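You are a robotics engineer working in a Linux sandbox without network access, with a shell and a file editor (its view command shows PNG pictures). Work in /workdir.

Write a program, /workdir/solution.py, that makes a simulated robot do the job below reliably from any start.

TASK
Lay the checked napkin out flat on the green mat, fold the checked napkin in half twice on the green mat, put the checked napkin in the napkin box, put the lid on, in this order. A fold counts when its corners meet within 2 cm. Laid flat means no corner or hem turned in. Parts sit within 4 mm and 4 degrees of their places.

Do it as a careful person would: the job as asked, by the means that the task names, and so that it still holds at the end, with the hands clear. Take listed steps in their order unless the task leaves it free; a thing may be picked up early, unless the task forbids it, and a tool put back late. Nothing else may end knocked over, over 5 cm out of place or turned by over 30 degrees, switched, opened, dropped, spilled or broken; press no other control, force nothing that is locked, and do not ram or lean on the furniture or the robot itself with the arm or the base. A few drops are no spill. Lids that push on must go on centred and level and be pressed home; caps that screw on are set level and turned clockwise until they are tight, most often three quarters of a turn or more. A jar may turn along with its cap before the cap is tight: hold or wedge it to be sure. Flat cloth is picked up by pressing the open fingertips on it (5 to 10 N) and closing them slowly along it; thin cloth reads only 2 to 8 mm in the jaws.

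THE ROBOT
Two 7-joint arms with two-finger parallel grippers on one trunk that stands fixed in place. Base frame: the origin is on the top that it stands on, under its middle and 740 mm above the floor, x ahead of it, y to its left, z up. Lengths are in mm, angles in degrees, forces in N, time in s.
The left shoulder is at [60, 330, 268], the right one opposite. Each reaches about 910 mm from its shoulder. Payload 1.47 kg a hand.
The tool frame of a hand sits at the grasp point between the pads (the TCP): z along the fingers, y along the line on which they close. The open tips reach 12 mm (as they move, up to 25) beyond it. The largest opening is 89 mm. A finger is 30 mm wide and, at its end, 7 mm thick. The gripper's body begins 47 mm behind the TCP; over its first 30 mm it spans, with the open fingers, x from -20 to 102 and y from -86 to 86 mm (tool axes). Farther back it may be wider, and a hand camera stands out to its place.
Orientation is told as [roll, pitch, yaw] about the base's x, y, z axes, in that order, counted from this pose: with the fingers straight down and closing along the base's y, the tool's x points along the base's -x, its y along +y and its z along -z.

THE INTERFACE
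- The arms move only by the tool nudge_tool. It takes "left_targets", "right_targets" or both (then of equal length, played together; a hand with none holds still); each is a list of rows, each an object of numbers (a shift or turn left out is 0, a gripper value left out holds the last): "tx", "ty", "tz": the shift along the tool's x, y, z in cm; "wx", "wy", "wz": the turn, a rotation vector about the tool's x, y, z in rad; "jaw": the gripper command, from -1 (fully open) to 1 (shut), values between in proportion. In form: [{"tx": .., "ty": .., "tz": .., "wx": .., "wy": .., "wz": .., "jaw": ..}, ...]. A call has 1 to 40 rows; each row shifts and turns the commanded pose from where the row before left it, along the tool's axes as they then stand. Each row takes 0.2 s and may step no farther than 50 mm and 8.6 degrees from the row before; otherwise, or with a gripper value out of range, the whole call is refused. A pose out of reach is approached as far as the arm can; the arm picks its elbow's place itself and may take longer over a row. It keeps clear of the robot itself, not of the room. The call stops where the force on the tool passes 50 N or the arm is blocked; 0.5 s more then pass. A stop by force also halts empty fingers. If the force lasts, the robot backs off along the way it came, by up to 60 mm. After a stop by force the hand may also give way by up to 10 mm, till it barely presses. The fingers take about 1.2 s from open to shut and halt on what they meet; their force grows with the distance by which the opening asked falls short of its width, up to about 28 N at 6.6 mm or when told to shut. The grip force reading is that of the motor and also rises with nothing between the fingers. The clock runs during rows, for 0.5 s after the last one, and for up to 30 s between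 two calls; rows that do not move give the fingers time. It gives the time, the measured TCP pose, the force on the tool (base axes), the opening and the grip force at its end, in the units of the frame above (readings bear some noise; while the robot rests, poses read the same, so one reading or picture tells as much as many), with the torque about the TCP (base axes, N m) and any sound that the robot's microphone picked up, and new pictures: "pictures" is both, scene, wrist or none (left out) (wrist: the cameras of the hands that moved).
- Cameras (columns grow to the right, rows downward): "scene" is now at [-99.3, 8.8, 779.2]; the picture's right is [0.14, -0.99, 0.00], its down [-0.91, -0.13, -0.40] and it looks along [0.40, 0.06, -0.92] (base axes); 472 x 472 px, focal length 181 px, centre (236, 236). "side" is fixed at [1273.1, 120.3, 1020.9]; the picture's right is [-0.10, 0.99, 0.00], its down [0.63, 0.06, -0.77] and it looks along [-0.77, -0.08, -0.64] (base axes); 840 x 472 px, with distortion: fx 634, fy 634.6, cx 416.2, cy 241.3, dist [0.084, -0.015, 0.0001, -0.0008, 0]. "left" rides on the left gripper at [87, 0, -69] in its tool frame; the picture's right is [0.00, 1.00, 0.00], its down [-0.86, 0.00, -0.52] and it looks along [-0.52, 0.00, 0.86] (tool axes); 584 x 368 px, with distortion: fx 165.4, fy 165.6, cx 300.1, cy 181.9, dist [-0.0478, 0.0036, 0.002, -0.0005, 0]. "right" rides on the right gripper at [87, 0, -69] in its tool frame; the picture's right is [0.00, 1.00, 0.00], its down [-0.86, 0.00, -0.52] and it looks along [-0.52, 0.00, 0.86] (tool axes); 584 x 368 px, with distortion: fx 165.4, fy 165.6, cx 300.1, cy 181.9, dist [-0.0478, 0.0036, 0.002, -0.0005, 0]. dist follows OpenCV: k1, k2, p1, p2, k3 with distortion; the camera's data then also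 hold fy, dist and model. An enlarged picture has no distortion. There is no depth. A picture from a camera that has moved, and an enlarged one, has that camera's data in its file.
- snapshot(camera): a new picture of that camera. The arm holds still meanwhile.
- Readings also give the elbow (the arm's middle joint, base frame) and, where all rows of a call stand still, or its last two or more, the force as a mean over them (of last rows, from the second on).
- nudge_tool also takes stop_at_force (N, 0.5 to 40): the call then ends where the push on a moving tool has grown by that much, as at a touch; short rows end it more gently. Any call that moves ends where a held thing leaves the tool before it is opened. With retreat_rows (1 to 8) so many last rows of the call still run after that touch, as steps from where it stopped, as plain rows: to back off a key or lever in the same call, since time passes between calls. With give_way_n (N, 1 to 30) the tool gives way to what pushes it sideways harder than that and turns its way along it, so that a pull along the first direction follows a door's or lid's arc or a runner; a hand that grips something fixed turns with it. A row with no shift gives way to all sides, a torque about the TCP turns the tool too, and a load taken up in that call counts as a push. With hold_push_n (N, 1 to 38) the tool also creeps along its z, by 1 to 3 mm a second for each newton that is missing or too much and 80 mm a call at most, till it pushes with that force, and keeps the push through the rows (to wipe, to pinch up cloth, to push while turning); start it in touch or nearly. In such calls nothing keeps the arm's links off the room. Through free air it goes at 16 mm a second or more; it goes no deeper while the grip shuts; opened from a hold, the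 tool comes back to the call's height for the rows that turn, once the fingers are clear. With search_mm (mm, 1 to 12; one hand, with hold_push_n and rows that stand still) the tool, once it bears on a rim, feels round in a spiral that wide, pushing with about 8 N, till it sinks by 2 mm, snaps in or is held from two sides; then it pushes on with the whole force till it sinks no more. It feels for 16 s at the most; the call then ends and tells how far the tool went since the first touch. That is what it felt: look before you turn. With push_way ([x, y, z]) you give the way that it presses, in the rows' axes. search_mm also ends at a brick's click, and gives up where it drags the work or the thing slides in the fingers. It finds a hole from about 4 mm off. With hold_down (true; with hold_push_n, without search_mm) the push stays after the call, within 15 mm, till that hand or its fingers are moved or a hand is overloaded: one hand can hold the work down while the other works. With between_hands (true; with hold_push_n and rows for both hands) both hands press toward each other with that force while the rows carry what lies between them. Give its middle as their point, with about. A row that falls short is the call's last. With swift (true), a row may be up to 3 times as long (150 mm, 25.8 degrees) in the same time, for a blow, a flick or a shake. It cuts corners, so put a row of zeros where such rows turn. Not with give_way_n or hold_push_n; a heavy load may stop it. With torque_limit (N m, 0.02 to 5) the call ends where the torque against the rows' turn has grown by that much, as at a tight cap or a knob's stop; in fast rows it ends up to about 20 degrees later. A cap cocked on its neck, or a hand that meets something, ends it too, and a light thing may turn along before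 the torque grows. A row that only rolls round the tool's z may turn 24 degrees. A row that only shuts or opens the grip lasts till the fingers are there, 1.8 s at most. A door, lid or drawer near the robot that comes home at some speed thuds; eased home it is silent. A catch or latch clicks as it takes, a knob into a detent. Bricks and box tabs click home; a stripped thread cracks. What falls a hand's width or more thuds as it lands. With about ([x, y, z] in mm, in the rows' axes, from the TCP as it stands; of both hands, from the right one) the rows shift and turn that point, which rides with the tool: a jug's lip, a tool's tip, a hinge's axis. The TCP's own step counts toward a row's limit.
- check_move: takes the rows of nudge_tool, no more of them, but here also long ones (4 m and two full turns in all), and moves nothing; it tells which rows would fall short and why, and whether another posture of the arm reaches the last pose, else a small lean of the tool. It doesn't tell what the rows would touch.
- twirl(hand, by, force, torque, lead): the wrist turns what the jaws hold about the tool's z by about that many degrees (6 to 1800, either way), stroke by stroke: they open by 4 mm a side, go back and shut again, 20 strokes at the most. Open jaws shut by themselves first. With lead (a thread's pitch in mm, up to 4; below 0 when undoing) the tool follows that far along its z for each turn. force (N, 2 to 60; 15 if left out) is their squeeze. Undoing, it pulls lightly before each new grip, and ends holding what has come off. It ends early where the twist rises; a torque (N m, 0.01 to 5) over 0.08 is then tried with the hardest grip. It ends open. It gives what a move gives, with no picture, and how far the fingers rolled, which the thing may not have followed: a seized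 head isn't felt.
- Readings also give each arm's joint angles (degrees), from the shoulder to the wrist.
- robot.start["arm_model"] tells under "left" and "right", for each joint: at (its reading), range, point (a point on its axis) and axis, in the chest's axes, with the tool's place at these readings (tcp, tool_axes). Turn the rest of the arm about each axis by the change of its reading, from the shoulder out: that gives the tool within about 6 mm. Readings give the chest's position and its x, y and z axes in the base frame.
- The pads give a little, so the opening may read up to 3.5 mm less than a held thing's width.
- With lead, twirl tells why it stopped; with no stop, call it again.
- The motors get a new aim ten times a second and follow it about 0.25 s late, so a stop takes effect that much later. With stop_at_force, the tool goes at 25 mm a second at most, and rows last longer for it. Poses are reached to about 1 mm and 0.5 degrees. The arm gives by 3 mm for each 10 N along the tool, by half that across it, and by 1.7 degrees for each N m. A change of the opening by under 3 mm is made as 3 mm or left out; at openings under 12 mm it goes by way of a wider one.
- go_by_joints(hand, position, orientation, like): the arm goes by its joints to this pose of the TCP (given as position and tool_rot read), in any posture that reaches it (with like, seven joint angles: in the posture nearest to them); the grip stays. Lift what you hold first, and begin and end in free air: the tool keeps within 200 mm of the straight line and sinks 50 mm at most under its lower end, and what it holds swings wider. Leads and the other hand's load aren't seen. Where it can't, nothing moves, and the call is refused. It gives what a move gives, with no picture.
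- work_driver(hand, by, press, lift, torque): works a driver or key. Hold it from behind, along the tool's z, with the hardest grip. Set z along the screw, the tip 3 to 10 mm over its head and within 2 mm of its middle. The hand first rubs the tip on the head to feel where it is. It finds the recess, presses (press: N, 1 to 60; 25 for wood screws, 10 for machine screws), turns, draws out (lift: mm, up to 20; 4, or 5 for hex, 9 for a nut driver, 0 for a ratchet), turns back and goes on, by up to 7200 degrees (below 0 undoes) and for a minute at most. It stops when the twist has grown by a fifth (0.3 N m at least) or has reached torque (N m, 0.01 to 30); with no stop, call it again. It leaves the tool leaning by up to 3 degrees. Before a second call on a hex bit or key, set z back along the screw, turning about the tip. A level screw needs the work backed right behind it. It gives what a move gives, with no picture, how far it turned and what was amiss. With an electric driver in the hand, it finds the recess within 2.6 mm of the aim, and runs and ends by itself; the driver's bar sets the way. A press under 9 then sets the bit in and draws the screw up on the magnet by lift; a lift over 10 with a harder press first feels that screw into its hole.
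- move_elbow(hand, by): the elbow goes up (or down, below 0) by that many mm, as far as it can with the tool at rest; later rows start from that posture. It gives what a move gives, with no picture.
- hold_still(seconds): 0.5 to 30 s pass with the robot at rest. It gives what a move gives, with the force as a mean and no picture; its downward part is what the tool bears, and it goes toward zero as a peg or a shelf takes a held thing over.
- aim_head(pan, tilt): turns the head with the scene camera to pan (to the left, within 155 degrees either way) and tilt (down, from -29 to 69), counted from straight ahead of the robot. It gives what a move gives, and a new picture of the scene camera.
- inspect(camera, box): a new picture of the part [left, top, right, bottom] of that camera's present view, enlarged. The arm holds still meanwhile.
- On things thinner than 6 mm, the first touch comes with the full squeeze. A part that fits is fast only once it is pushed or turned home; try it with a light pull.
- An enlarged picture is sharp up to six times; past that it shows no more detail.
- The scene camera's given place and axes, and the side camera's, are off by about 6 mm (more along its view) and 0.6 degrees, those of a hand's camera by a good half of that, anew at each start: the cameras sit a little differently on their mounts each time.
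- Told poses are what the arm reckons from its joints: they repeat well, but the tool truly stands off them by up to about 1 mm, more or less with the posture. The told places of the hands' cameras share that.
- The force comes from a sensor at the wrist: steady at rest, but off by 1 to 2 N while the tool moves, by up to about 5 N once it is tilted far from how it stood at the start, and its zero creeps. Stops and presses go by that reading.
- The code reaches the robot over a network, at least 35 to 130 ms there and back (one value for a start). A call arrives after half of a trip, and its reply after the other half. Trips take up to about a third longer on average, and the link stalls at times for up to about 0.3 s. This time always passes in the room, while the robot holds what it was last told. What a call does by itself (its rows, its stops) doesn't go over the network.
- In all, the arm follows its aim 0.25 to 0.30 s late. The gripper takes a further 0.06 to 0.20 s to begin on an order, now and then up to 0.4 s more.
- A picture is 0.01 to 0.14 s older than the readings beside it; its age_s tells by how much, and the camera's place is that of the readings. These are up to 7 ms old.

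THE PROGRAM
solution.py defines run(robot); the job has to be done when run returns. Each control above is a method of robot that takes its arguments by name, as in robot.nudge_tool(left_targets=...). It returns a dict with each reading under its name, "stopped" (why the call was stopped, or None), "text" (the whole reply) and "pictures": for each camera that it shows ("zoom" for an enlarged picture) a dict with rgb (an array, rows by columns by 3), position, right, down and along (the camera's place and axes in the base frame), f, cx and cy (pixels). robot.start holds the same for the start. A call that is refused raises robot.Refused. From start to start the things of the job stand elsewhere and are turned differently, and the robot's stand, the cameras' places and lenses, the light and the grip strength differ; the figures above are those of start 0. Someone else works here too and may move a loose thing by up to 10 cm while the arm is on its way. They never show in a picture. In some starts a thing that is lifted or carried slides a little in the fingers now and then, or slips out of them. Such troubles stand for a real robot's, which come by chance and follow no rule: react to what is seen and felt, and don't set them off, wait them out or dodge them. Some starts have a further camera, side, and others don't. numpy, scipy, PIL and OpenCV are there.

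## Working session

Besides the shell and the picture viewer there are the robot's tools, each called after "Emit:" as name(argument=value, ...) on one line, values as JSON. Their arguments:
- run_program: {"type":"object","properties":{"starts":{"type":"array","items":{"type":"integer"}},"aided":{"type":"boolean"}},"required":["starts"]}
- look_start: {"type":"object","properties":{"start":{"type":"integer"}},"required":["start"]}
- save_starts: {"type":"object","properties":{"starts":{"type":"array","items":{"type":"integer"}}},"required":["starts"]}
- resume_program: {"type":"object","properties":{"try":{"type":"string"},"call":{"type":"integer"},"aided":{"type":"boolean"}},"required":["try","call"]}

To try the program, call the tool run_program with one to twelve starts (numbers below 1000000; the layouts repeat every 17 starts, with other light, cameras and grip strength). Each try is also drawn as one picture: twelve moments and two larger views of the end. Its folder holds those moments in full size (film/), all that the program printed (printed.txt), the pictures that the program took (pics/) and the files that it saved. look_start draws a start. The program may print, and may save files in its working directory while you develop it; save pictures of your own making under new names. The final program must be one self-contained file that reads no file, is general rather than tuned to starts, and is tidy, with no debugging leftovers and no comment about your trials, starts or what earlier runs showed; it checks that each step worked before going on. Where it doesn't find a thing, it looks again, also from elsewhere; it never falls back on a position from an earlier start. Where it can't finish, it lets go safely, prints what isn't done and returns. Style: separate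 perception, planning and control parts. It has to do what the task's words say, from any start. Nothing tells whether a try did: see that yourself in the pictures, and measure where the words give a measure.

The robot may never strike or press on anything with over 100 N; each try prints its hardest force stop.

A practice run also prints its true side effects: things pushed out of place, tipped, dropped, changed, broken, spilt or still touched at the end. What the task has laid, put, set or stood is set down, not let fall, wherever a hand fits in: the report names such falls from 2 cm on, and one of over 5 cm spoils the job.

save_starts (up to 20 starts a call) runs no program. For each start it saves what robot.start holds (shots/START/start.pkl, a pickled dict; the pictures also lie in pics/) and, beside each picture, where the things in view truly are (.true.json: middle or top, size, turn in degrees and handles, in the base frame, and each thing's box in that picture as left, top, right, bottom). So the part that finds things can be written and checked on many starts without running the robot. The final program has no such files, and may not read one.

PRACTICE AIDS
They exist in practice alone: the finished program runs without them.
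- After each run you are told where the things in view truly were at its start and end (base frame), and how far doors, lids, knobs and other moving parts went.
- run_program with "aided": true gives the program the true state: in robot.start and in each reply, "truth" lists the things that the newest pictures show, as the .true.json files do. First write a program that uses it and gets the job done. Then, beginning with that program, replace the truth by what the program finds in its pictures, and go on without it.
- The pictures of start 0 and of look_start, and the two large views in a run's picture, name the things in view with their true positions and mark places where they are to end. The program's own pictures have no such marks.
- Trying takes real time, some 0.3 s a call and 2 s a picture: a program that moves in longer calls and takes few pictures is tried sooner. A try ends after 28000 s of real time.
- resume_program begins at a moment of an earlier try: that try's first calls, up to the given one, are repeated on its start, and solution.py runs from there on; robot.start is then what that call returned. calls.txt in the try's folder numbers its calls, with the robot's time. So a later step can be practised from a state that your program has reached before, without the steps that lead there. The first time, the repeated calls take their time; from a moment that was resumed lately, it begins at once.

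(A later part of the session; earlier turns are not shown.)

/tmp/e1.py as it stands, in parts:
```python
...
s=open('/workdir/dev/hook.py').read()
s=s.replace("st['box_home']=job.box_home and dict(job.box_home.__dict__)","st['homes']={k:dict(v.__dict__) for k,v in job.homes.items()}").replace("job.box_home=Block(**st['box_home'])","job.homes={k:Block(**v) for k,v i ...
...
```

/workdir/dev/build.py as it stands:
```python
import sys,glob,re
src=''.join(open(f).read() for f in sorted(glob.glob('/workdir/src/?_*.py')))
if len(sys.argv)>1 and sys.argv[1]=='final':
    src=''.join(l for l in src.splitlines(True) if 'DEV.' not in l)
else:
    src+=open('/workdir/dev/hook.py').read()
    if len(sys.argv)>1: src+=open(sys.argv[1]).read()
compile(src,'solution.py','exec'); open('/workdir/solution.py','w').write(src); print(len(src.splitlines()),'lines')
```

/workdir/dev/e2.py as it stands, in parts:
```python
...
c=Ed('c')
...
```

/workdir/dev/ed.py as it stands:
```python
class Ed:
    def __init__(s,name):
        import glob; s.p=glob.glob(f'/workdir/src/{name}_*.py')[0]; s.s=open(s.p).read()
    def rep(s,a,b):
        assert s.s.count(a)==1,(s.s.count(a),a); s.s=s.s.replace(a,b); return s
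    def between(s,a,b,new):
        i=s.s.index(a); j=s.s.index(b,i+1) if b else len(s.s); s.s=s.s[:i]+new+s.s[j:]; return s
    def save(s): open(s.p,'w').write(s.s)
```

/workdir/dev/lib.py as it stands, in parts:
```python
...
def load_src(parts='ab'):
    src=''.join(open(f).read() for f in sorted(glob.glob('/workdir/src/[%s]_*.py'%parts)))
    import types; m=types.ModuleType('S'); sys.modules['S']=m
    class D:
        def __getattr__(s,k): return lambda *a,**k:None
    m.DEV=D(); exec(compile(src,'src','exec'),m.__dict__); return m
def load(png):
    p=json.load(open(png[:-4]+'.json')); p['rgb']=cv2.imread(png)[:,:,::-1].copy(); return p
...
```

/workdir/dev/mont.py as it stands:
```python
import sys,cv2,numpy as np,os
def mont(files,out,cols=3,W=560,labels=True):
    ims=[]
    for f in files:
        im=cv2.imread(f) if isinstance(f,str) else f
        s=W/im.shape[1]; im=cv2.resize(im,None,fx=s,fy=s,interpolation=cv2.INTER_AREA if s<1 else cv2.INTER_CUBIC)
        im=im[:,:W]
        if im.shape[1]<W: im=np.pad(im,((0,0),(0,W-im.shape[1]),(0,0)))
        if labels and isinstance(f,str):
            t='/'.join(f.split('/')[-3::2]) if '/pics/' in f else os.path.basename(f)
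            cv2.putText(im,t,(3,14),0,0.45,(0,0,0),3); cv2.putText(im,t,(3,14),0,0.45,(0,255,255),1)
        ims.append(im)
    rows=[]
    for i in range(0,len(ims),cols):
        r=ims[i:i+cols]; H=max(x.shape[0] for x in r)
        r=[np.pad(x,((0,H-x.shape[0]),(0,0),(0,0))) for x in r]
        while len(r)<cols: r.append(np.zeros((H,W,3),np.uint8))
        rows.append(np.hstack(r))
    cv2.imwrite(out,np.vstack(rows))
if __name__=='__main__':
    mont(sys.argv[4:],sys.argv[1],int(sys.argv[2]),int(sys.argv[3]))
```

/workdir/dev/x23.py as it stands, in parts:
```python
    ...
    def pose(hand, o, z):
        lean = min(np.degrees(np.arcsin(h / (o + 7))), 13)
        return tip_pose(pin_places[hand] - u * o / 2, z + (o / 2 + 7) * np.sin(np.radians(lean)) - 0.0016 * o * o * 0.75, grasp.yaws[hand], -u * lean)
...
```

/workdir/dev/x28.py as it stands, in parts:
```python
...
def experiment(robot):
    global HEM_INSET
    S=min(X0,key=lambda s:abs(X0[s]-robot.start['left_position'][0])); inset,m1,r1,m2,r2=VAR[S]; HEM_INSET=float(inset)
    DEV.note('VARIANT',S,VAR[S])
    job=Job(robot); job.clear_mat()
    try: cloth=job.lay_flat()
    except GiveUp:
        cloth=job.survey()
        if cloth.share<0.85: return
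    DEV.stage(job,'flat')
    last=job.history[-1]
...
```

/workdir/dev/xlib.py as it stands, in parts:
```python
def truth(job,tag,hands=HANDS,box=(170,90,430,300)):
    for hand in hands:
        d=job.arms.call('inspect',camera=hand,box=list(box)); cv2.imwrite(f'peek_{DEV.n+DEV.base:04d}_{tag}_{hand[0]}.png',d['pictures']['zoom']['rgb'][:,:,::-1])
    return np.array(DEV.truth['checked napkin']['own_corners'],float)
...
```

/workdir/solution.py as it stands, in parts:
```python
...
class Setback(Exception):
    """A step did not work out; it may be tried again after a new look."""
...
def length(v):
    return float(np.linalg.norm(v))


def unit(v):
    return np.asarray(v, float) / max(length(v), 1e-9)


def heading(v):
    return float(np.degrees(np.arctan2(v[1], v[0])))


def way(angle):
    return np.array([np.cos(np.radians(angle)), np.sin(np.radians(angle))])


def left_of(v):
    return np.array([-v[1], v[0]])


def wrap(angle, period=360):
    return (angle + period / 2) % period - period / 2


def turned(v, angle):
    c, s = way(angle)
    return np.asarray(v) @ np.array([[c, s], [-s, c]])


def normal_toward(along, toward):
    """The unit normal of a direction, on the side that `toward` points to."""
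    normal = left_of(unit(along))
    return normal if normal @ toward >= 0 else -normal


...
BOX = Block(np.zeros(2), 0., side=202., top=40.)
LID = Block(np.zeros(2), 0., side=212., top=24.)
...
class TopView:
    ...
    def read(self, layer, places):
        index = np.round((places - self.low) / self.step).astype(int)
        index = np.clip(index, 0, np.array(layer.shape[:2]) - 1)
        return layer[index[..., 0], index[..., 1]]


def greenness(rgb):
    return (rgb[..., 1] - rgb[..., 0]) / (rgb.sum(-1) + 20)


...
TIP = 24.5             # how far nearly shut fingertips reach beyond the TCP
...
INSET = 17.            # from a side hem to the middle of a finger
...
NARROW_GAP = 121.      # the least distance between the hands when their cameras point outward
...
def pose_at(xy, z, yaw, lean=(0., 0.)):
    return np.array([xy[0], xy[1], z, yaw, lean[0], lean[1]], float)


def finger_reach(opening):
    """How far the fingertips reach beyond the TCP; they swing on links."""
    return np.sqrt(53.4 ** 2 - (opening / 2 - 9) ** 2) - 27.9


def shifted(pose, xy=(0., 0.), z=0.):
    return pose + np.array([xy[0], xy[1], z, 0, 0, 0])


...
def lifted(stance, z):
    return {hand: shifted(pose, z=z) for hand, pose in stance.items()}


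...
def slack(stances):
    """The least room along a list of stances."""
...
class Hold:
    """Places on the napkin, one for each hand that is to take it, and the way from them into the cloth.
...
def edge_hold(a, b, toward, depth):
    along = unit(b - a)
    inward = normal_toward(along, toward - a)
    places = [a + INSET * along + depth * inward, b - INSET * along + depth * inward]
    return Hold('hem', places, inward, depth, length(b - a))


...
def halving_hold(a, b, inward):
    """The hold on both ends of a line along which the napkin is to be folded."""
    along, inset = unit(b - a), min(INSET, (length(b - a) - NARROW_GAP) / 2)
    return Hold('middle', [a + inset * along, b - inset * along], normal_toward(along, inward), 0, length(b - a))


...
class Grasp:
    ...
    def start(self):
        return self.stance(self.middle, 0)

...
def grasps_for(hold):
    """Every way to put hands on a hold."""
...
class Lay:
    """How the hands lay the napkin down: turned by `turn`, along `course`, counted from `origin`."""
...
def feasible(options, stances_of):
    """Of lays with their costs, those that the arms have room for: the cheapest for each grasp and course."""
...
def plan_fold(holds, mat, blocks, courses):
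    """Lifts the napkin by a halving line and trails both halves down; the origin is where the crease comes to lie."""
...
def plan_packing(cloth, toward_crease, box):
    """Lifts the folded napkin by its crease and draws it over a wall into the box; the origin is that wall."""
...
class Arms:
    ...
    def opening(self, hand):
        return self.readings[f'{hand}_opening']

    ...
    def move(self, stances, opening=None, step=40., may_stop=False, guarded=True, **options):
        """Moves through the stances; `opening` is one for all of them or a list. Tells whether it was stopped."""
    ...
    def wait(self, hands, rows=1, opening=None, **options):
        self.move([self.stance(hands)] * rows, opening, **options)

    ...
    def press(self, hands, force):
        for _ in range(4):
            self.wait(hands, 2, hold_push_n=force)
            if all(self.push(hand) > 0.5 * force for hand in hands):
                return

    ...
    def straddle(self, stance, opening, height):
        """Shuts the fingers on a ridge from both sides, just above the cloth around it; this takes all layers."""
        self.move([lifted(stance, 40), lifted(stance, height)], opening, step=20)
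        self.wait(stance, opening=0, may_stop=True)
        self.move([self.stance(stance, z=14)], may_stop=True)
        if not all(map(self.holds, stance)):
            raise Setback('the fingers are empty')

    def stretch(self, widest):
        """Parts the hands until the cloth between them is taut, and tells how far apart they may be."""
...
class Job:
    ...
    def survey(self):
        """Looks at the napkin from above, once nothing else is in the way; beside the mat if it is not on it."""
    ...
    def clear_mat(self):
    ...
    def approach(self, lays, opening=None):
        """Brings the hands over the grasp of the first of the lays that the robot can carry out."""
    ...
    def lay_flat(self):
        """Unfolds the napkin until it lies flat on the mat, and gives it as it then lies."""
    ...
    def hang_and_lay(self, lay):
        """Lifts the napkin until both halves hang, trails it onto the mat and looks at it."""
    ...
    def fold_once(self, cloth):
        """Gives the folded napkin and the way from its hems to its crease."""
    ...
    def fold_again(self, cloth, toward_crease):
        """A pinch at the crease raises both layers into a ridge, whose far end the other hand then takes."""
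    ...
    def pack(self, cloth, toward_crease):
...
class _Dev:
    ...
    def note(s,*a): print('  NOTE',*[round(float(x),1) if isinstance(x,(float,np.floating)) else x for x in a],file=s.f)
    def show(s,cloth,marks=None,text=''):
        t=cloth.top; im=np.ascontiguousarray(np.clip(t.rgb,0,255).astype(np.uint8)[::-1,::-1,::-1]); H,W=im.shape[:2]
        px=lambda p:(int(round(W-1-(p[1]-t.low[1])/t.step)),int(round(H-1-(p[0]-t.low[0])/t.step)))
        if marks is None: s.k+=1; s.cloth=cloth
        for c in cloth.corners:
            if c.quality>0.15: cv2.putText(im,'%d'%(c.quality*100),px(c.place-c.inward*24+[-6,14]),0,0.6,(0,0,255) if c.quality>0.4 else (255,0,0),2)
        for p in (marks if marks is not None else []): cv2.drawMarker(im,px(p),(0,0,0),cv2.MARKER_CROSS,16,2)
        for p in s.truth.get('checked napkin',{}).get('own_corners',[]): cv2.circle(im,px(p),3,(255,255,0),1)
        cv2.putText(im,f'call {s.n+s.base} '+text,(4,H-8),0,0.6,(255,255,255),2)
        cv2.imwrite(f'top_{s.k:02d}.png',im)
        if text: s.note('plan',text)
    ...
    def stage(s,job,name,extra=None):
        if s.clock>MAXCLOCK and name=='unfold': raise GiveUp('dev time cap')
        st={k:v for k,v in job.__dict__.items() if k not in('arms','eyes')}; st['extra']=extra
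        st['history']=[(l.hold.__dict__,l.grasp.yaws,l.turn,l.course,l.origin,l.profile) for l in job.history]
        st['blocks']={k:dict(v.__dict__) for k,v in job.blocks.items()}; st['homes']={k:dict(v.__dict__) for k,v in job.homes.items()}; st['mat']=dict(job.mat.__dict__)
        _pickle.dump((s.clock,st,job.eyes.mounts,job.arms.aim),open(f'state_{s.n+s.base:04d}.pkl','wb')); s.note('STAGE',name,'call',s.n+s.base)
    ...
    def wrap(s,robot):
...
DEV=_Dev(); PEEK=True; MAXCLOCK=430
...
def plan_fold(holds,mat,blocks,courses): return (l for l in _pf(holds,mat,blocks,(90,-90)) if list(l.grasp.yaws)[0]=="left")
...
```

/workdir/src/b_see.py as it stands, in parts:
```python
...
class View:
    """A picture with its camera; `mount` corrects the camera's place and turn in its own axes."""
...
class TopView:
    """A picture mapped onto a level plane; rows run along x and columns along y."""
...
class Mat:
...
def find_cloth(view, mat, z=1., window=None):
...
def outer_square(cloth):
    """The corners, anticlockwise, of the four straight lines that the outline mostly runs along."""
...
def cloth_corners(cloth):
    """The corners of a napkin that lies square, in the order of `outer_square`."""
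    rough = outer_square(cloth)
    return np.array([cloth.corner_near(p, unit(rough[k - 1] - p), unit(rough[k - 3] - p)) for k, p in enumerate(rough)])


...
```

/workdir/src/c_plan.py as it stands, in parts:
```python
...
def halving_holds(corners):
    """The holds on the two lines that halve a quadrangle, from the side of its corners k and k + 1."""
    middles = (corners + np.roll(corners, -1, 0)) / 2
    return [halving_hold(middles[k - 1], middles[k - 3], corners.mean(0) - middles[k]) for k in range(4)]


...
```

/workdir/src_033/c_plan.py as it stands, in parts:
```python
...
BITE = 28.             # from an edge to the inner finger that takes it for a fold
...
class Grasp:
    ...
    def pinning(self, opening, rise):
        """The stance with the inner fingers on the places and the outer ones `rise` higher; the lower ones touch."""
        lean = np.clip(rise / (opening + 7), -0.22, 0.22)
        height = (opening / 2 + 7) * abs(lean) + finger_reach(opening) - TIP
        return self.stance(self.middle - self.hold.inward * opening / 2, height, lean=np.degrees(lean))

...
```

```bash
cd /workdir; cat > dev/t38.py <<'EOF'
from lib import *
S=load_src('abc')
clock,st,mounts,aim=pickle.load(open('/workdir/runs/028_start2/state_0206.pkl','rb')); mat=S.Mat(**st['mat'])
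p=load(sorted(glob.glob('/workdir/runs/038_start2/pics/*_zoom.png'))[0])
v=S.View(p,mounts['right']); c=S.find_cloth(v,mat); Q=S.cloth_corners(c); print(Q, S.outer_square(c))
T=np.array([[304.0, 155.0, 2.0], [283.0, -156.0, 7.0], [272.0, -152.0, 4.0], [294.0, 159.0, 5.0]])
t=S.TopView(v,c.centre-[110,190],c.centre+[110,190],z=2,step=0.25)
im=np.ascontiguousarray(np.clip(t.rgb,0,255).astype(np.uint8)[::-1,::-1,::-1]); H,W=im.shape[:2]
px=lambda p:(int(round(W-1-(p[1]-t.low[1])/t.step)),int(round(H-1-(p[0]-t.low[0])/t.step)))
for q in Q: cv2.drawMarker(im,px(q),(0,0,0),cv2.MARKER_CROSS,20,1)
for q in T: cv2.circle(im,px(q),4,(255,255,0),1)
for q in S.halving_holds(Q)[0].places+S.halving_holds(Q)[1].places: cv2.drawMarker(im,px(q),(255,0,0),cv2.MARKER_CROSS,20,1)
cv2.imwrite('/workdir/v/m.png',im)
EOF
cd dev; python3 t38.py
```

```text
[[ 268.9 -156.1]
 [ 429.8 -169.3]
 [ 446.3  160.9]
 [ 288.5  165.2]] [[ 270.9 -155.2]
 [ 431.4 -168.4]
 [ 448.7  159.3]
 [ 290.5  164.7]]
```

View /workdir/v/m.png

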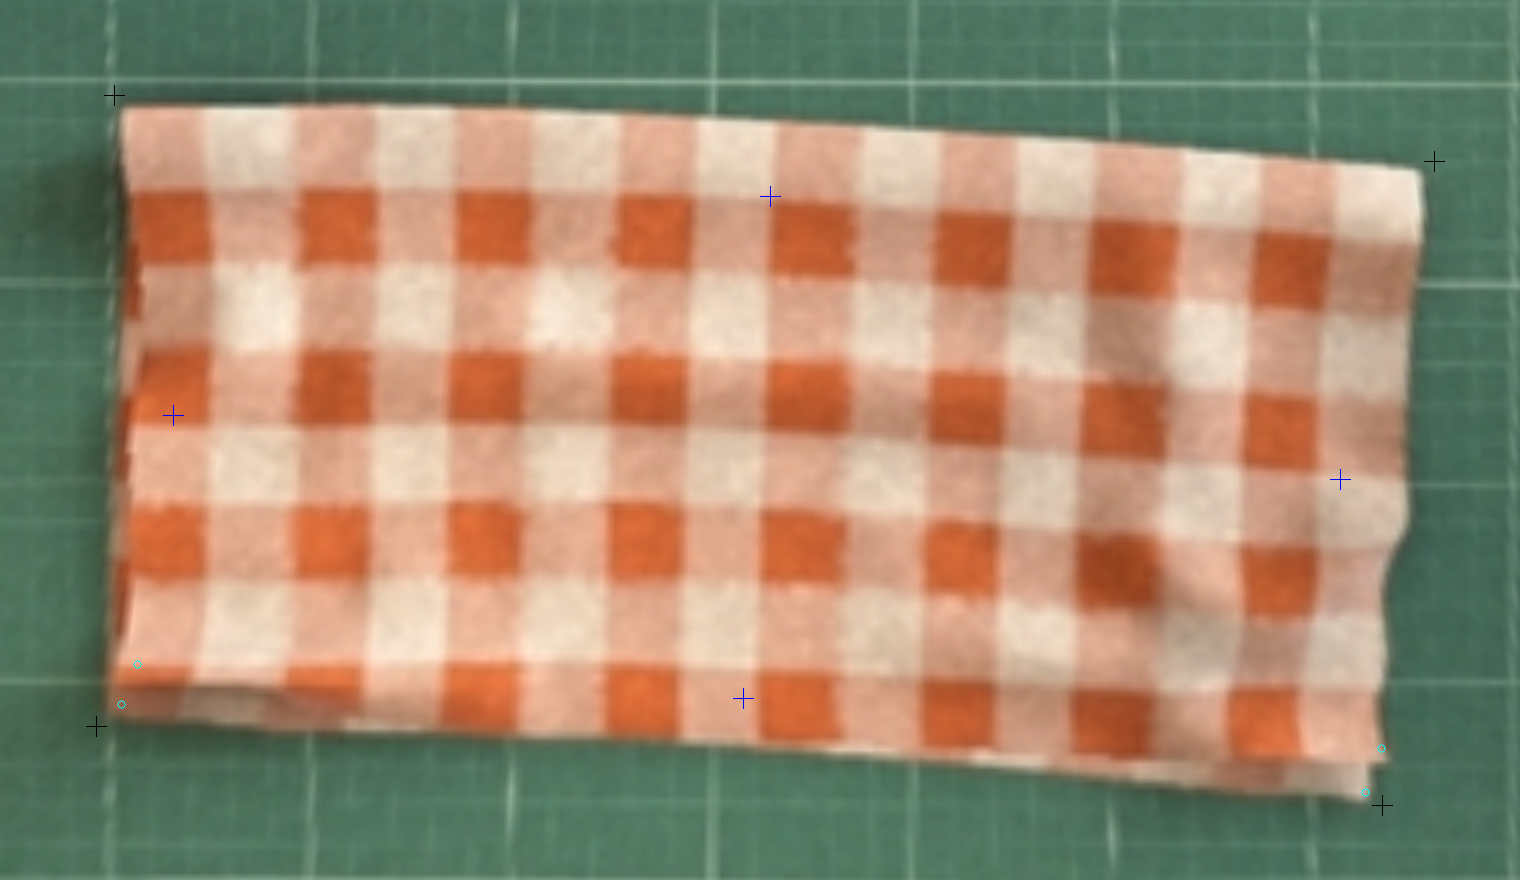

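```bash
cd /workdir/dev; cat > /tmp/e.py <<'EOF'
from ed import Ed
b=Ed('b')
b.rep("NAPKIN = 308.\n","NAPKIN = 308.\nSTRIPE = 19.4          # the napkin's middle lines run between two of its stripes\n")
b.rep('''def cloth_mask(''','''    def between_stripes(self, place, across):
        """The nearest place in a direction where one stripe of the checks ends and the next begins."""
        steps, offsets = np.arange(-38, 39), np.arange(-9, 10)
        patch = self.top.read(self.top.rgb, place + steps[:, None, None] * across + offsets[:, None] * left_of(across))
        shade, window = greenness(patch).mean(1), np.hanning(len(steps))
        wave = (window * (shade - np.average(shade, weights=window))) @ np.exp(1j * np.pi * steps / STRIPE)
        return place + wrap((np.angle(wave) / np.pi + 0.5) * STRIPE, STRIPE) * across


def cloth_mask(''')
b.s=b.s.replace("heading(along), 90))\n\n\n    def between_stripes","heading(along), 90))\n\n    def between_stripes")
b.save()
c=Ed('c')
c.between('def halving_hold(','# ----- moves with the napkin','''def halving_hold(cloth, a, b, inward):
    """The hold on both ends of a line along which the napkin is to be folded."""
    along, inset = unit(b - a), min(INSET, (length(b - a) - NARROW_GAP) / 2)
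    places = [cloth.between_stripes(place, left_of(along)) for place in (a + inset * along, b - inset * along)]
    return Hold('middle', places, normal_toward(places[1] - places[0], inward), 0, length(b - a))


def halving_holds(cloth):
    """The holds on the two lines that halve the napkin, each for either half to come out on top."""
    corners = cloth_corners(cloth)
    middles = (corners + np.roll(corners, -1, 0)) / 2
    return [halving_hold(cloth, middles[k - 1], middles[k - 3], corners.mean(0) - middles[k]) for k in range(4)]


''')
c.rep("plan_fold(halving_holds(cloth_corners(cloth))","plan_fold(halving_holds(cloth)")
c.rep("sorted(halving_holds(cloth_corners(cloth)),","sorted(halving_holds(cloth),")
c.rep('''    def stance(self, middle, height, turn=0., gap=None):
        """The stance with the fingertips at a height and the hold's middle over a place."""
        scale = gap / self.gap if gap else 1
''','''    def stance(self, middle, height, turn=0., gap=None):
        """The stance with the fingertips at a height and the hold's middle over a place."""
        scale = gap / self.gap if gap else 1
''')
c.rep('''    def lift(self, middle, height, turn):''','''    def pinning(self, opening):
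        """The stance in which the inner fingers stand on the places and the outer ones are a little lower."""
        lean = left_of(-SCOOP_LEAN * self.hold.inward)
        height = finger_reach(opening) - TIP - opening / 2 * np.radians(SCOOP_LEAN)
        stance = self.stance(self.middle - self.hold.inward * opening / 2, height)
        return {hand: pose_at(pose, pose[2], pose[3], lean) for hand, pose in stance.items()}

    def lift(self, middle, height, turn):''')
c.rep("PACKING_DEPTH = 10.    # from the crease of the folded napkin to the middle of the grip on it\n","BITE = 32.             # from the crease of the folded napkin to the inner fingers that take it\nSCOOP_LEAN = 2.5\n")
c.rep("PACKING_DEPTH","BITE")
c.save()
d=Ed('d')
d.between("    def straddle(","    def stretch(",'''    def straddle(self, stance, opening, height):
        """Shuts the fingers on a ridge from both sides, just above the cloth around it; this takes all layers."""
        self.move([lifted(stance, 40), lifted(stance, height)], opening, step=20)
        for wider in (None, 18, 26):
            if wider:
                self.wait(stance, 3, wider)
            self.wait(stance, opening=0, may_stop=True)
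            DEV.note('INFO straddle', [self.opening(hand) for hand in stance])
            if all(self.opening(hand) < 6 for hand in stance):
                break
        self.move([self.stance(stance, z=14)], may_stop=True)
        if not all(map(self.holds, stance)):
            raise Setback('the fingers are empty')

    def scoop(self, grasp):
        """Pins the cloth with the inner fingers while the outer ones push its edge up; this takes all layers."""
        openings = [float(opening) for opening in np.repeat(np.arange(grasp.hold.depth + 10, 11, -5), 2)] + [0.] * 5
        stances = [grasp.pinning(max(opening, 4)) for opening in openings]
        self.move([lifted(stances[0], 40), lifted(stances[0], 6)], openings[0], step=25)
        self.press(grasp.yaws, 5)
        sink = {hand: self.aim[hand][2] - pose[2] for hand, pose in stances[0].items()}
        self.move([{hand: shifted(pose, z=sink[hand]) for hand, pose in stance.items()} for stance in stances], openings)
        self.move([self.stance(grasp.yaws, z=16)], may_stop=True)
        DEV.note('INFO scoop', sink, [self.opening(hand) for hand in grasp.yaws])
        if not all(map(self.holds, grasp.yaws)):
            raise Setback('the fingers are empty')

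''')
d.save()
e=Ed('e')
e.rep("plan_packing(cloth, toward_crease, box), 50)","plan_packing(cloth, toward_crease, box), BITE + 10)")
e.rep("self.arms.straddle(lay.grasp.start, 50, 4)","self.arms.scoop(lay.grasp)")
e.save()
EOF
PYTHONPATH=. python3 /tmp/e.py; sed -i 's/S.halving_holds(Q)/S.halving_holds(c)/g' t38.py; echo "print([h.places for h in S.halving_holds(c)[:2]])" >> t38.py; python3 t38.py
cat > x39.py <<'EOF'

X0={0:363.1,1:400.4,2:426.8,3:380.6,4:336.1,5:350.9,6:435.9,7:359.4,8:428.4,9:363.8,10:436.8,11:372.8,12:387.8,13:348.1,14:373.3,15:345.5,16:359.8}
MAXCLOCK=330
_if=is_folded
def spread(n):
    C=np.array(DEV.truth['checked napkin']['own_corners'],float); D=np.linalg.norm(C[:,None]-C,axis=-1); return np.sort(D[np.triu_indices(4,1)])[1 if n==1 else 5]
def is_folded(cloth,times):
    DEV.note('INFO is_folded',_if(cloth,times)); return spread(times)<45
def relay(job,cloth,toward):
    Q=cloth_corners(cloth); k=int(np.argmax([(Q[k]+Q[k-3])@toward for k in range(4)])); a,b=Q[k],Q[k-3]
    h=edge_hold(a,b,Q.mean(0),BITE); m=np.mean(h.places,0); u=unit(b-a); h=replace(h,places=[m-u*60.6,m+u*60.6])
    lay=job.approach(plan_fold([h],job.mat,job.blocks,(0,180)),BITE+10)
    DEV.corners(job,lay,'before'); job.arms.scoop(lay.grasp); DEV.corners(job,lay,'pinched')
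    cloth=job.hang_and_lay(lay); DEV.corners(job,lay,'end'); DEV.stage(job,'relaid',lay.course); _if(cloth,2)
    return cloth,lay.course
def plan_kite(cloth,toward_crease,box):
    Q=cloth_corners(cloth); C=np.array(DEV.truth['checked napkin']['own_corners'],float)[:,:2].mean(0)
    M=max(Q,key=lambda q:length(q-C)); d=unit(Q.mean(0)-M)
    hold=Hold('hem',[M+40*d],d,40.)
    profile=[(-125,215),(-122,182),(-95,160),(-40,115),(20,62),(62,24),(76,13)]
    options=[]
    for grasp,k in itertools.product(grasps_for(hold),range(4)):
        course=way(box.yaw+45+90*k); turn=wrap(heading(-course)-heading(d))
        lay=Lay(grasp,turn,course,box.centre,profile); options.append((abs(turn)-min(slack(lay.stances()),40),lay))
    return feasible(options,Lay.stances)
def experiment(robot):
    global plan_packing
    S=min(X0,key=lambda s:abs(X0[s]-robot.start['left_position'][0]))
    job=Job(robot); job.clear_mat()
    try: cloth=job.lay_flat()
    except GiveUp:
        cloth=job.survey()
        if cloth.share<0.88: return
    DEV.stage(job,'flat')
    cloth,toward=job.fold_once(cloth); cloth,toward=job.fold_again(cloth,toward)
    if S%3!=0:
        cloth,toward=relay(job,cloth,toward)
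        if spread(2)>45: return
    if S%2: plan_packing=plan_kite
    DEV.note('INFO packing','kite' if S%2 else 'middle')
    job.pack(cloth,toward)
EOF
cd ..; python3 dev/build.py dev/x39.py; cd /tmp; python3 - <<'EOF'
exec(open('/workdir/solution.py').read())
def sq(c,w,h,ang): return c+turned(np.array([[-w,-h],[w,-h],[w,h],[-w,h]])/2,ang)
cloth_corners=lambda c:c
mat=Mat(np.array([140.,-250]),np.array([590.,350]))
blocks={'box':replace(BOX,centre=np.array([461,385.])),'lid':replace(LID,centre=np.array([439,-385.]))}
Q=sq(np.array([410,0.]),150,160,2); DEV.truth={'checked napkin':{'own_corners':[[485,80,0]]*4}}
print([ (l.grasp.yaws,l.turn,l.course) for l in plan_kite(Q,way(180),blocks['box'])][:2])
k=3;a,b=Q[k],Q[k-3]; h=edge_hold(a,b,Q.mean(0),BITE); m=np.mean(h.places,0); u=unit(b-a); h=replace(h,places=[m-u*60.6,m+u*60.6])
l=next(plan_fold([h],mat,blocks,(0,180))); print(l.grasp.yaws,l.turn,l.course,l.origin); print(l.grasp.pinning(42),l.grasp.pinning(4))
EOF
```

```text
[[ 268.9 -156.1]
 [ 429.8 -169.3]
 [ 446.3  160.9]
 [ 288.5  165.2]] [[ 270.9 -155.2]
 [ 431.4 -168.4]
 [ 448.7  159.3]
 [ 290.5  164.7]]
[[array([295.5,  -0. ]), array([421.,  -4.])], [array([ 352. , -145.8]), array([363.9, 146.2])]]
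1916 lines
[({'left': -221.1523897340054}, -3.8476102659946037, array([-0.7, -0.7])), ({'left': -221.1523897340054}, 86.1523897340054, array([ 0.7, -0.7]))]
{'left': -88.0, 'right': -268.0} -2.0 [-1.  0.] [333.   0.]
{'left': array([343.9,  58.3,  23.2, -88. ,   0.1,  -2.5]), 'right': array([ 348.2,  -62.8,   23.2, -268. ,    0.1,   -2.5])} {'left': array([362.9,  59. ,  25. , -88. ,   0.1,  -2.5]), 'right': array([ 367.1,  -62.1,   25. , -268. ,    0.1,   -2.5])}
```

View /workdir/v/m.png

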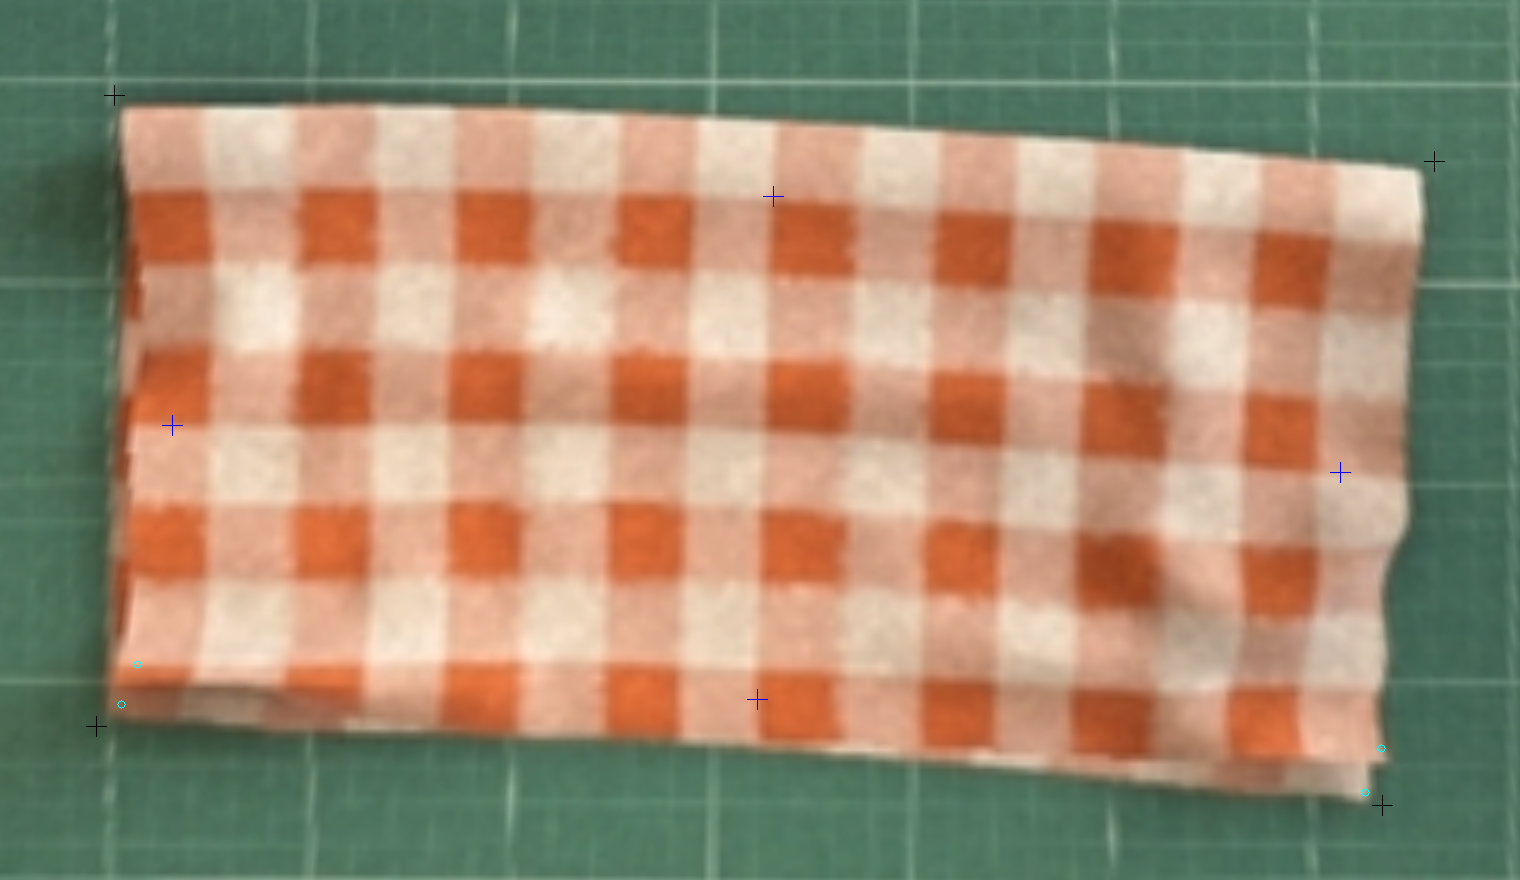

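```bash
cd /workdir; sed -i 's/if S%3!=0:/if S in (1,2,5,8,10,13,16):/' dev/x39.py; python3 dev/build.py dev/x39.py
```

```text
1916 lines
```

Emit:
run_program(starts=[1,2,3,4,5,7,8,10,11,13,14,16], aided=true)

```text
start 1: the program ran to its end; ended at 390 s after 215 calls; force stops 0; side effects: none; picture: runs/039_start1/film.png
truly, at the start (base frame, mm): checked napkin middle [405.0, -17.0, 20.0], its own corners [[493.0, -36.0, 1.0], [412.0, 34.0, 1.0], [434.0, 27.0, 42.0], [357.0, -143.0, 26.0]], 23% lying open; green mat top [365.0, 0.0, 0.0], turned 90.0 degrees; napkin box top [404.0, 256.0, 4.0], turned -71.0 degrees; napkin box middle [404.0, 256.0, 20.0], turned -71.0 degrees; bow lid middle [346.0, -241.0, 22.0], turned 1.0 degrees
truly, at the end (base frame, mm): checked napkin middle [419.0, -8.0, 5.0], its own corners [[523.0, 24.0, 4.0], [468.0, 79.0, 22.0], [486.0, 58.0, 14.0], [504.0, 26.0, 2.0]], 28% lying open; green mat top [365.0, 0.0, 0.0], turned 90.0 degrees; napkin box top [388.0, 385.0, 4.0], turned -90.0 degrees; napkin box middle [388.0, 385.0, 20.0], turned -90.0 degrees; bow lid middle [340.0, -385.0, 22.0], turned 0.0 degrees

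start 2: the program ran to its end; ended at 329 s after 186 calls; force stops 0; side effects: tee tub was pushed out of place; picture: runs/039_start2/film.png
truly, at the start (base frame, mm): checked napkin middle [410.0, 13.0, 20.0], its own corners [[490.0, -5.0, 9.0], [449.0, 87.0, 1.0], [453.0, 63.0, 6.0], [338.0, -107.0, 23.0]], 23% lying open; green mat top [365.0, 50.0, 0.0], turned 90.0 degrees; napkin box top [456.0, 231.0, 4.0], turned 88.0 degrees; napkin box middle [456.0, 231.0, 20.0], turned 88.0 degrees; bow lid middle [358.0, -209.0, 22.0], turned 138.0 degrees
truly, at the end (base frame, mm): checked napkin middle [393.0, -26.0, 6.0], its own corners [[278.0, -48.0, 1.0], [329.0, -24.0, 8.0], [349.0, 79.0, 4.0], [321.0, 50.0, 4.0]], 32% lying open; green mat top [365.0, 50.0, 0.0], turned 90.0 degrees; napkin box top [464.0, 385.0, 4.0], turned 90.0 degrees; napkin box middle [464.0, 385.0, 20.0], turned 90.0 degrees; bow lid middle [441.0, -384.0, 22.0], turned -179.0 degrees
Traceback (most recent call last):
  File "solution.py", line 1874, in run
    try: (experiment if 'experiment' in globals() else _run)(DEV.wrap(robot))
         ~~~~~~~~~~~~~~~~~~~~~~~~~~~~~~~~~~~~~~~~~~~~~~~~~~~^^^^^^^^^^^^^^^^^
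  File "solution.py", line 1910, in experiment
    cloth,toward=job.fold_once(cloth); cloth,toward=job.fold_again(cloth,toward)
                                                    ~~~~~~~~~~~~~~^^^^^^^^^^^^^^
  File "solution.py", line 1684, in fold_again
    raise Setback('the second fold is askew')
<run_path>.Setback: the second fold is askew

start 3: the program ran to its end; ended at 449 s after 250 calls; force stops 0; side effects: none; picture: runs/039_start3/film.png
truly, at the start (base frame, mm): checked napkin middle [316.0, 19.0, 19.0], its own corners [[391.0, -25.0, 1.0], [338.0, 65.0, 1.0], [356.0, 58.0, 36.0], [243.0, -88.0, 6.0]], 22% lying open; green mat top [315.0, 0.0, 0.0], turned 90.0 degrees; napkin box top [345.0, 248.0, 4.0], turned -158.0 degrees; napkin box middle [345.0, 248.0, 20.0], turned -158.0 degrees; bow lid middle [368.0, -260.0, 22.0], turned -38.0 degrees
truly, at the end (base frame, mm): checked napkin middle [348.0, 384.0, 8.0], its own corners [[414.0, 312.0, 6.0], [438.0, 328.0, 18.0], [438.0, 322.0, 11.0], [421.0, 310.0, 5.0]], 27% lying open; green mat top [315.0, 0.0, 0.0], turned 90.0 degrees; napkin box top [341.0, 385.0, 4.0], turned -180.0 degrees; napkin box middle [341.0, 385.0, 20.0], turned -180.0 degrees; bow lid middle [365.0, -385.0, 22.0], turned 0.0 degrees; teal t-shirt middle [169.0, -593.0, 36.0], its own corners (two of the hem, then the upper outer ends) [[172.0, -514.0, 5.0], [173.0, -586.0, 5.0], [66.0, -633.0, 5.0], [250.0, -545.0, 5.0]], the middle of its top edge [138.0, -675.0, 9.0], 21% lying open; washing tub middle [160.0, -589.0, 35.0], turned 175.0 degrees

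start 4: the program ran to its end; ended at 372 s after 220 calls; force stops 0; side effects: none; picture: runs/039_start4/film.png
truly, at the start (base frame, mm): checked napkin middle [270.0, 39.0, 20.0], its own corners [[358.0, 31.0, 5.0], [271.0, 86.0, 1.0], [282.0, 94.0, 1.0], [211.0, -85.0, 1.0]], 21% lying open; green mat top [265.0, 50.0, 0.0], turned 90.0 degrees; napkin box top [288.0, 306.0, 4.0], turned -10.0 degrees; napkin box middle [288.0, 306.0, 20.0], turned -10.0 degrees; bow lid middle [280.0, -213.0, 22.0], turned -101.0 degrees
truly, at the end (base frame, mm): checked napkin middle [326.0, 381.0, 8.0], its own corners [[415.0, 436.0, 12.0], [413.0, 441.0, 8.0], [383.0, 472.0, 5.0], [402.0, 443.0, 5.0]], 28% lying open; green mat top [265.0, 50.0, 0.0], turned 90.0 degrees; napkin box top [318.0, 384.0, 4.0], turned 0.0 degrees; napkin box middle [318.0, 384.0, 20.0], turned 0.0 degrees; bow lid middle [366.0, -384.0, 22.0], turned -90.0 degrees; teal t-shirt middle [131.0, -571.0, 36.0], its own corners (two of the hem, then the upper outer ends) [[147.0, -493.0, 5.0], [136.0, -565.0, 5.0], [23.0, -593.0, 5.0], [219.0, -537.0, 5.0]], the middle of its top edge [86.0, -646.0, 9.0], 20% lying open; washing tub middle [121.0, -566.0, 35.0], turned 165.0 degrees
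Traceback (most recent call last):
  File "solution.py", line 1874, in run
    try: (experiment if 'experiment' in globals() else _run)(DEV.wrap(robot))
         ~~~~~~~~~~~~~~~~~~~~~~~~~~~~~~~~~~~~~~~~~~~~~~~~~~~^^^^^^^^^^^^^^^^^
  File "solution.py", line 1916, in experiment
    job.pack(cloth,toward)
    ~~~~~~~~^^^^^^^^^^^^^^
  File "solution.py", line 1706, in pack
    raise Setback('the napkin does not lie folded in the box')
<run_path>.Setback: the napkin does not lie folded in the box

start 5: the program ran to its end; ended at 344 s after 196 calls; force stops 0; side effects: none; picture: runs/039_start5/film.png
truly, at the start (base frame, mm): checked napkin middle [448.0, -49.0, 23.0], its own corners [[507.0, -119.0, 2.0], [511.0, 0.0, 1.0], [505.0, -35.0, 13.0], [332.0, -116.0, 1.0]], 21% lying open; green mat top [365.0, -50.0, 0.0], turned 90.0 degrees; napkin box top [398.0, 225.0, 4.0], turned 141.0 degrees; napkin box middle [398.0, 225.0, 20.0], turned 141.0 degrees; bow lid middle [436.0, -314.0, 22.0], turned -29.0 degrees
truly, at the end (base frame, mm): checked napkin middle [402.0, -20.0, 5.0], its own corners [[327.0, 62.0, 6.0], [295.0, -11.0, 3.0], [300.0, -1.0, 14.0], [344.0, 62.0, 7.0]], 29% lying open; green mat top [365.0, -50.0, 0.0], turned 90.0 degrees; napkin box top [395.0, 385.0, 4.0], turned -180.0 degrees; napkin box middle [395.0, 385.0, 20.0], turned -180.0 degrees; bow lid middle [441.0, -385.0, 22.0], turned 1.0 degrees

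start 7: the program ran to its end; ended at 361 s after 202 calls; force stops 0; side effects: none; picture: runs/039_start7/film.png
truly, at the start (base frame, mm): checked napkin middle [375.0, -5.0, 21.0], its own corners [[469.0, -28.0, 4.0], [386.0, 41.0, 1.0], [404.0, 44.0, 28.0], [352.0, -124.0, 5.0]], 22% lying open; green mat top [415.0, 0.0, 0.0], turned 90.0 degrees; napkin box top [516.0, 263.0, 4.0], turned -10.0 degrees; napkin box middle [516.0, 263.0, 20.0], turned -10.0 degrees; bow lid middle [467.0, -303.0, 22.0], turned 89.0 degrees
truly, at the end (base frame, mm): checked napkin middle [516.0, 386.0, 10.0], its own corners [[530.0, 481.0, 5.0], [561.0, 478.0, 5.0], [606.0, 432.0, 14.0], [597.0, 441.0, 5.0]], 27% lying open; green mat top [415.0, 0.0, 0.0], turned 90.0 degrees; napkin box top [512.0, 385.0, 4.0], turned 0.0 degrees; napkin box middle [512.0, 385.0, 20.0], turned 0.0 degrees; bow lid middle [465.0, -385.0, 22.0], turned 90.0 degrees; teal t-shirt middle [264.0, -594.0, 36.0], its own corners (two of the hem, then the upper outer ends) [[266.0, -515.0, 5.0], [268.0, -587.0, 5.0], [162.0, -635.0, 5.0], [345.0, -545.0, 5.0]], the middle of its top edge [235.0, -676.0, 9.0], 20% lying open; washing tub middle [255.0, -591.0, 35.0], turned 175.0 degrees
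Traceback (most recent call last):
  File "solution.py", line 1874, in run
    try: (experiment if 'experiment' in globals() else _run)(DEV.wrap(robot))
         ~~~~~~~~~~~~~~~~~~~~~~~~~~~~~~~~~~~~~~~~~~~~~~~~~~~^^^^^^^^^^^^^^^^^
  File "solution.py", line 1916, in experiment
    job.pack(cloth,toward)
    ~~~~~~~~^^^^^^^^^^^^^^
  File "solution.py", line 1706, in pack
    raise Setback('the napkin does not lie folded in the box')
<run_path>.Setback: the napkin does not lie folded in the box

start 8: the program ran to its end; ended at 380 s after 221 calls; force stops 0; side effects: none; picture: runs/039_start8/film.png
truly, at the start (base frame, mm): checked napkin middle [383.0, -50.0, 22.0], its own corners [[463.0, -90.0, 1.0], [407.0, 15.0, 1.0], [423.0, -12.0, 23.0], [300.0, -149.0, 12.0]], 18% lying open; green mat top [315.0, -50.0, 0.0], turned 90.0 degrees; napkin box top [309.0, 169.0, 4.0], turned -151.0 degrees; napkin box middle [309.0, 169.0, 20.0], turned -151.0 degrees; bow lid middle [294.0, -331.0, 22.0], turned 148.0 degrees
truly, at the end (base frame, mm): checked napkin middle [326.0, 381.0, 8.0], its own corners [[396.0, 457.0, 10.0], [409.0, 454.0, 11.0], [409.0, 451.0, 17.0], [398.0, 433.0, 9.0]], 26% lying open; green mat top [315.0, -50.0, 0.0], turned 90.0 degrees; napkin box top [312.0, 380.0, 4.0], turned -180.0 degrees; napkin box middle [312.0, 380.0, 20.0], turned -180.0 degrees; bow lid middle [312.0, -384.0, 22.0], turned -179.0 degrees; teal t-shirt middle [169.0, -623.0, 36.0], its own corners (two of the hem, then the upper outer ends) [[165.0, -544.0, 5.0], [173.0, -616.0, 5.0], [71.0, -672.0, 5.0], [246.0, -568.0, 5.0]], the middle of its top edge [146.0, -707.0, 9.0], 20% lying open; washing tub middle [160.0, -620.0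, 35.0], turned 180.0 degrees

start 10: the program ran to its end; ended at 425 s after 226 calls; force stops 0; side effects: none; picture: runs/039_start10/film.png
truly, at the start (base frame, mm): checked napkin middle [415.0, -133.0, 20.0], its own corners [[498.0, -146.0, 2.0], [456.0, -63.0, 1.0], [414.0, -92.0, 47.0], [358.0, -230.0, 25.0]], 25% lying open; green mat top [415.0, -100.0, 0.0], turned 90.0 degrees; napkin box top [378.0, 108.0, 4.0], turned 133.0 degrees; napkin box middle [378.0, 108.0, 20.0], turned 133.0 degrees; bow lid middle [363.0, -360.0, 22.0], turned 57.0 degrees
truly, at the end (base frame, mm): checked napkin middle [406.0, 0.0, 8.0], its own corners [[488.0, 71.0, 1.0], [463.0, 58.0, 32.0], [439.0, 82.0, 9.0], [479.0, 64.0, 1.0]], 26% lying open; green mat top [415.0, -100.0, 0.0], turned 90.0 degrees; napkin box top [388.0, 365.0, 4.0], turned 90.0 degrees; napkin box middle [388.0, 365.0, 20.0], turned 90.0 degrees; bow lid middle [364.0, -405.0, 22.0], turned 91.0 degrees
Traceback (most recent call last):
  File "solution.py", line 1874, in run
    try: (experiment if 'experiment' in globals() else _run)(DEV.wrap(robot))
         ~~~~~~~~~~~~~~~~~~~~~~~~~~~~~~~~~~~~~~~~~~~~~~~~~~~^^^^^^^^^^^^^^^^^
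  File "solution.py", line 1910, in experiment
    cloth,toward=job.fold_once(cloth); cloth,toward=job.fold_again(cloth,toward)
                                                    ~~~~~~~~~~~~~~^^^^^^^^^^^^^^
  File "solution.py", line 1684, in fold_again
    raise Setback('the second fold is askew')
<run_path>.Setback: the second fold is askew

start 11: the program ran to its end; ended at 419 s after 226 calls; force stops 0; side effects: none; picture: runs/039_start11/film.png
truly, at the start (base frame, mm): checked napkin middle [395.0, 33.0, 22.0], its own corners [[482.0, -5.0, 1.0], [436.0, 102.0, 1.0], [418.0, 82.0, 31.0], [322.0, -77.0, 24.0]], 21% lying open; green mat top [365.0, 0.0, 0.0], turned 90.0 degrees; napkin box top [398.0, 247.0, 4.0], turned 42.0 degrees; napkin box middle [398.0, 247.0, 20.0], turned 42.0 degrees; bow lid middle [342.0, -184.0, 22.0], turned -69.0 degrees
truly, at the end (base frame, mm): checked napkin middle [410.0, 4.0, 6.0], its own corners [[457.0, 88.0, 5.0], [472.0, 75.0, 9.0], [505.0, 66.0, 5.0], [469.0, 72.0, 16.0]], 27% lying open; green mat top [365.0, 0.0, 0.0], turned 90.0 degrees; napkin box top [385.0, 385.0, 4.0], turned 0.0 degrees; napkin box middle [385.0, 385.0, 20.0], turned 0.0 degrees; bow lid middle [338.0, -385.0, 22.0], turned -90.0 degrees
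Traceback (most recent call last):
  File "solution.py", line 1874, in run
    try: (experiment if 'experiment' in globals() else _run)(DEV.wrap(robot))
         ~~~~~~~~~~~~~~~~~~~~~~~~~~~~~~~~~~~~~~~~~~~~~~~~~~~^^^^^^^^^^^^^^^^^
  File "solution.py", line 1910, in experiment
    cloth,toward=job.fold_once(cloth); cloth,toward=job.fold_again(cloth,toward)
                                                    ~~~~~~~~~~~~~~^^^^^^^^^^^^^^
  File "solution.py", line 1684, in fold_again
    raise Setback('the second fold is askew')
<run_path>.Setback: the second fold is askew

start 13: the program ran to its end; ended at 425 s after 237 calls; force stops 0; side effects: none; picture: runs/039_start13/film.png
truly, at the start (base frame, mm): checked napkin middle [353.0, -42.0, 22.0], its own corners [[440.0, -68.0, 7.0], [396.0, 18.0, 1.0], [371.0, -16.0, 49.0], [274.0, -91.0, 54.0]], 21% lying open; green mat top [365.0, -50.0, 0.0], turned 90.0 degrees; napkin box top [341.0, 155.0, 4.0], turned -114.0 degrees; napkin box middle [341.0, 155.0, 20.0], turned -114.0 degrees; bow lid middle [458.0, -328.0, 22.0], turned -79.0 degrees
truly, at the end (base frame, mm): checked napkin middle [408.0, -1.0, 7.0], its own corners [[495.0, 68.0, 1.0], [446.0, 67.0, 2.0], [469.0, 82.0, 3.0], [453.0, 46.0, 8.0]], 26% lying open; green mat top [365.0, -50.0, 0.0], turned 90.0 degrees; napkin box top [340.0, 385.0, 4.0], turned -90.0 degrees; napkin box middle [340.0, 385.0, 20.0], turned -90.0 degrees; bow lid middle [466.0, -385.0, 22.0], turned -90.0 degrees
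Traceback (most recent call last):
  File "solution.py", line 1874, in run
    try: (experiment if 'experiment' in globals() else _run)(DEV.wrap(robot))
         ~~~~~~~~~~~~~~~~~~~~~~~~~~~~~~~~~~~~~~~~~~~~~~~~~~~^^^^^^^^^^^^^^^^^
  File "solution.py", line 1910, in experiment
    cloth,toward=job.fold_once(cloth); cloth,toward=job.fold_again(cloth,toward)
                                                    ~~~~~~~~~~~~~~^^^^^^^^^^^^^^
  File "solution.py", line 1684, in fold_again
    raise Setback('the second fold is askew')
<run_path>.Setback: the second fold is askew

start 14: the program ran to its end; ended at 328 s after 192 calls; force stops 0; side effects: none; picture: runs/039_start14/film.png
truly, at the start (base frame, mm): checked napkin middle [410.0, -187.0, 19.0], its own corners [[499.0, -215.0, 1.0], [413.0, -126.0, 1.0], [421.0, -163.0, 52.0], [374.0, -323.0, 3.0]], 25% lying open; green mat top [415.0, -150.0, 0.0], turned 90.0 degrees; napkin box top [431.0, 63.0, 4.0], turned -30.0 degrees; napkin box middle [431.0, 63.0, 20.0], turned -30.0 degrees; bow lid middle [411.0, -434.0, 22.0], turned 27.0 degrees
truly, at the end (base frame, mm): checked napkin middle [453.0, 310.0, 9.0], its own corners [[536.0, 380.0, 6.0], [513.0, 386.0, 14.0], [532.0, 361.0, 6.0], [532.0, 378.0, 5.0]], 25% lying open; green mat top [415.0, -150.0, 0.0], turned 90.0 degrees; napkin box top [441.0, 317.0, 4.0], turned 0.0 degrees; napkin box middle [441.0, 317.0, 20.0], turned 0.0 degrees; bow lid middle [418.0, -454.0, 22.0], turned -1.0 degrees; teal t-shirt middle [269.0, -723.0, 36.0], its own corners (two of the hem, then the upper outer ends) [[265.0, -644.0, 5.0], [273.0, -716.0, 5.0], [171.0, -772.0, 5.0], [346.0, -668.0, 5.0]], the middle of its top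 edge [246.0, -807.0, 9.0], 20% lying open; washing tub middle [260.0, -720.0, 35.0], turned 180.0 degrees

start 16: the program ran to its end; ended at 469 s after 265 calls; force stops 0; side effects: none; picture: runs/039_start16/film.png
truly, at the start (base frame, mm): checked napkin middle [456.0, -157.0, 22.0], its own corners [[547.0, -169.0, 1.0], [485.0, -81.0, 1.0], [490.0, -112.0, 37.0], [455.0, -286.0, 1.0]], 25% lying open; green mat top [465.0, -200.0, 0.0], turned 90.0 degrees; napkin box top [518.0, 37.0, 4.0], turned -107.0 degrees; napkin box middle [518.0, 37.0, 20.0], turned -107.0 degrees; bow lid middle [442.0, -468.0, 22.0], turned -145.0 degrees
truly, at the end (base frame, mm): checked napkin middle [505.0, 269.0, 9.0], its own corners [[423.0, 339.0, 6.0], [430.0, 337.0, 6.0], [457.0, 360.0, 11.0], [431.0, 336.0, 20.0]], 26% lying open; green mat top [465.0, -200.0, 0.0], turned 90.0 degrees; napkin box top [514.0, 265.0, 4.0], turned -91.0 degrees; napkin box middle [514.0, 265.0, 20.0], turned -91.0 degrees; bow lid middle [440.0, -505.0, 22.0], turned 180.0 degrees; teal t-shirt middle [319.0, -773.0, 36.0], its own corners (two of the hem, then the upper outer ends) [[315.0, -694.0, 5.0], [323.0, -766.0, 5.0], [221.0, -822.0, 5.0], [396.0, -718.0, 5.0]], the middle of its top edge [296.0, -857.0, 9.0], 20% lying open; washing tub middle [310.0, -770.0, 35.0], turned 180.0 degrees
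```

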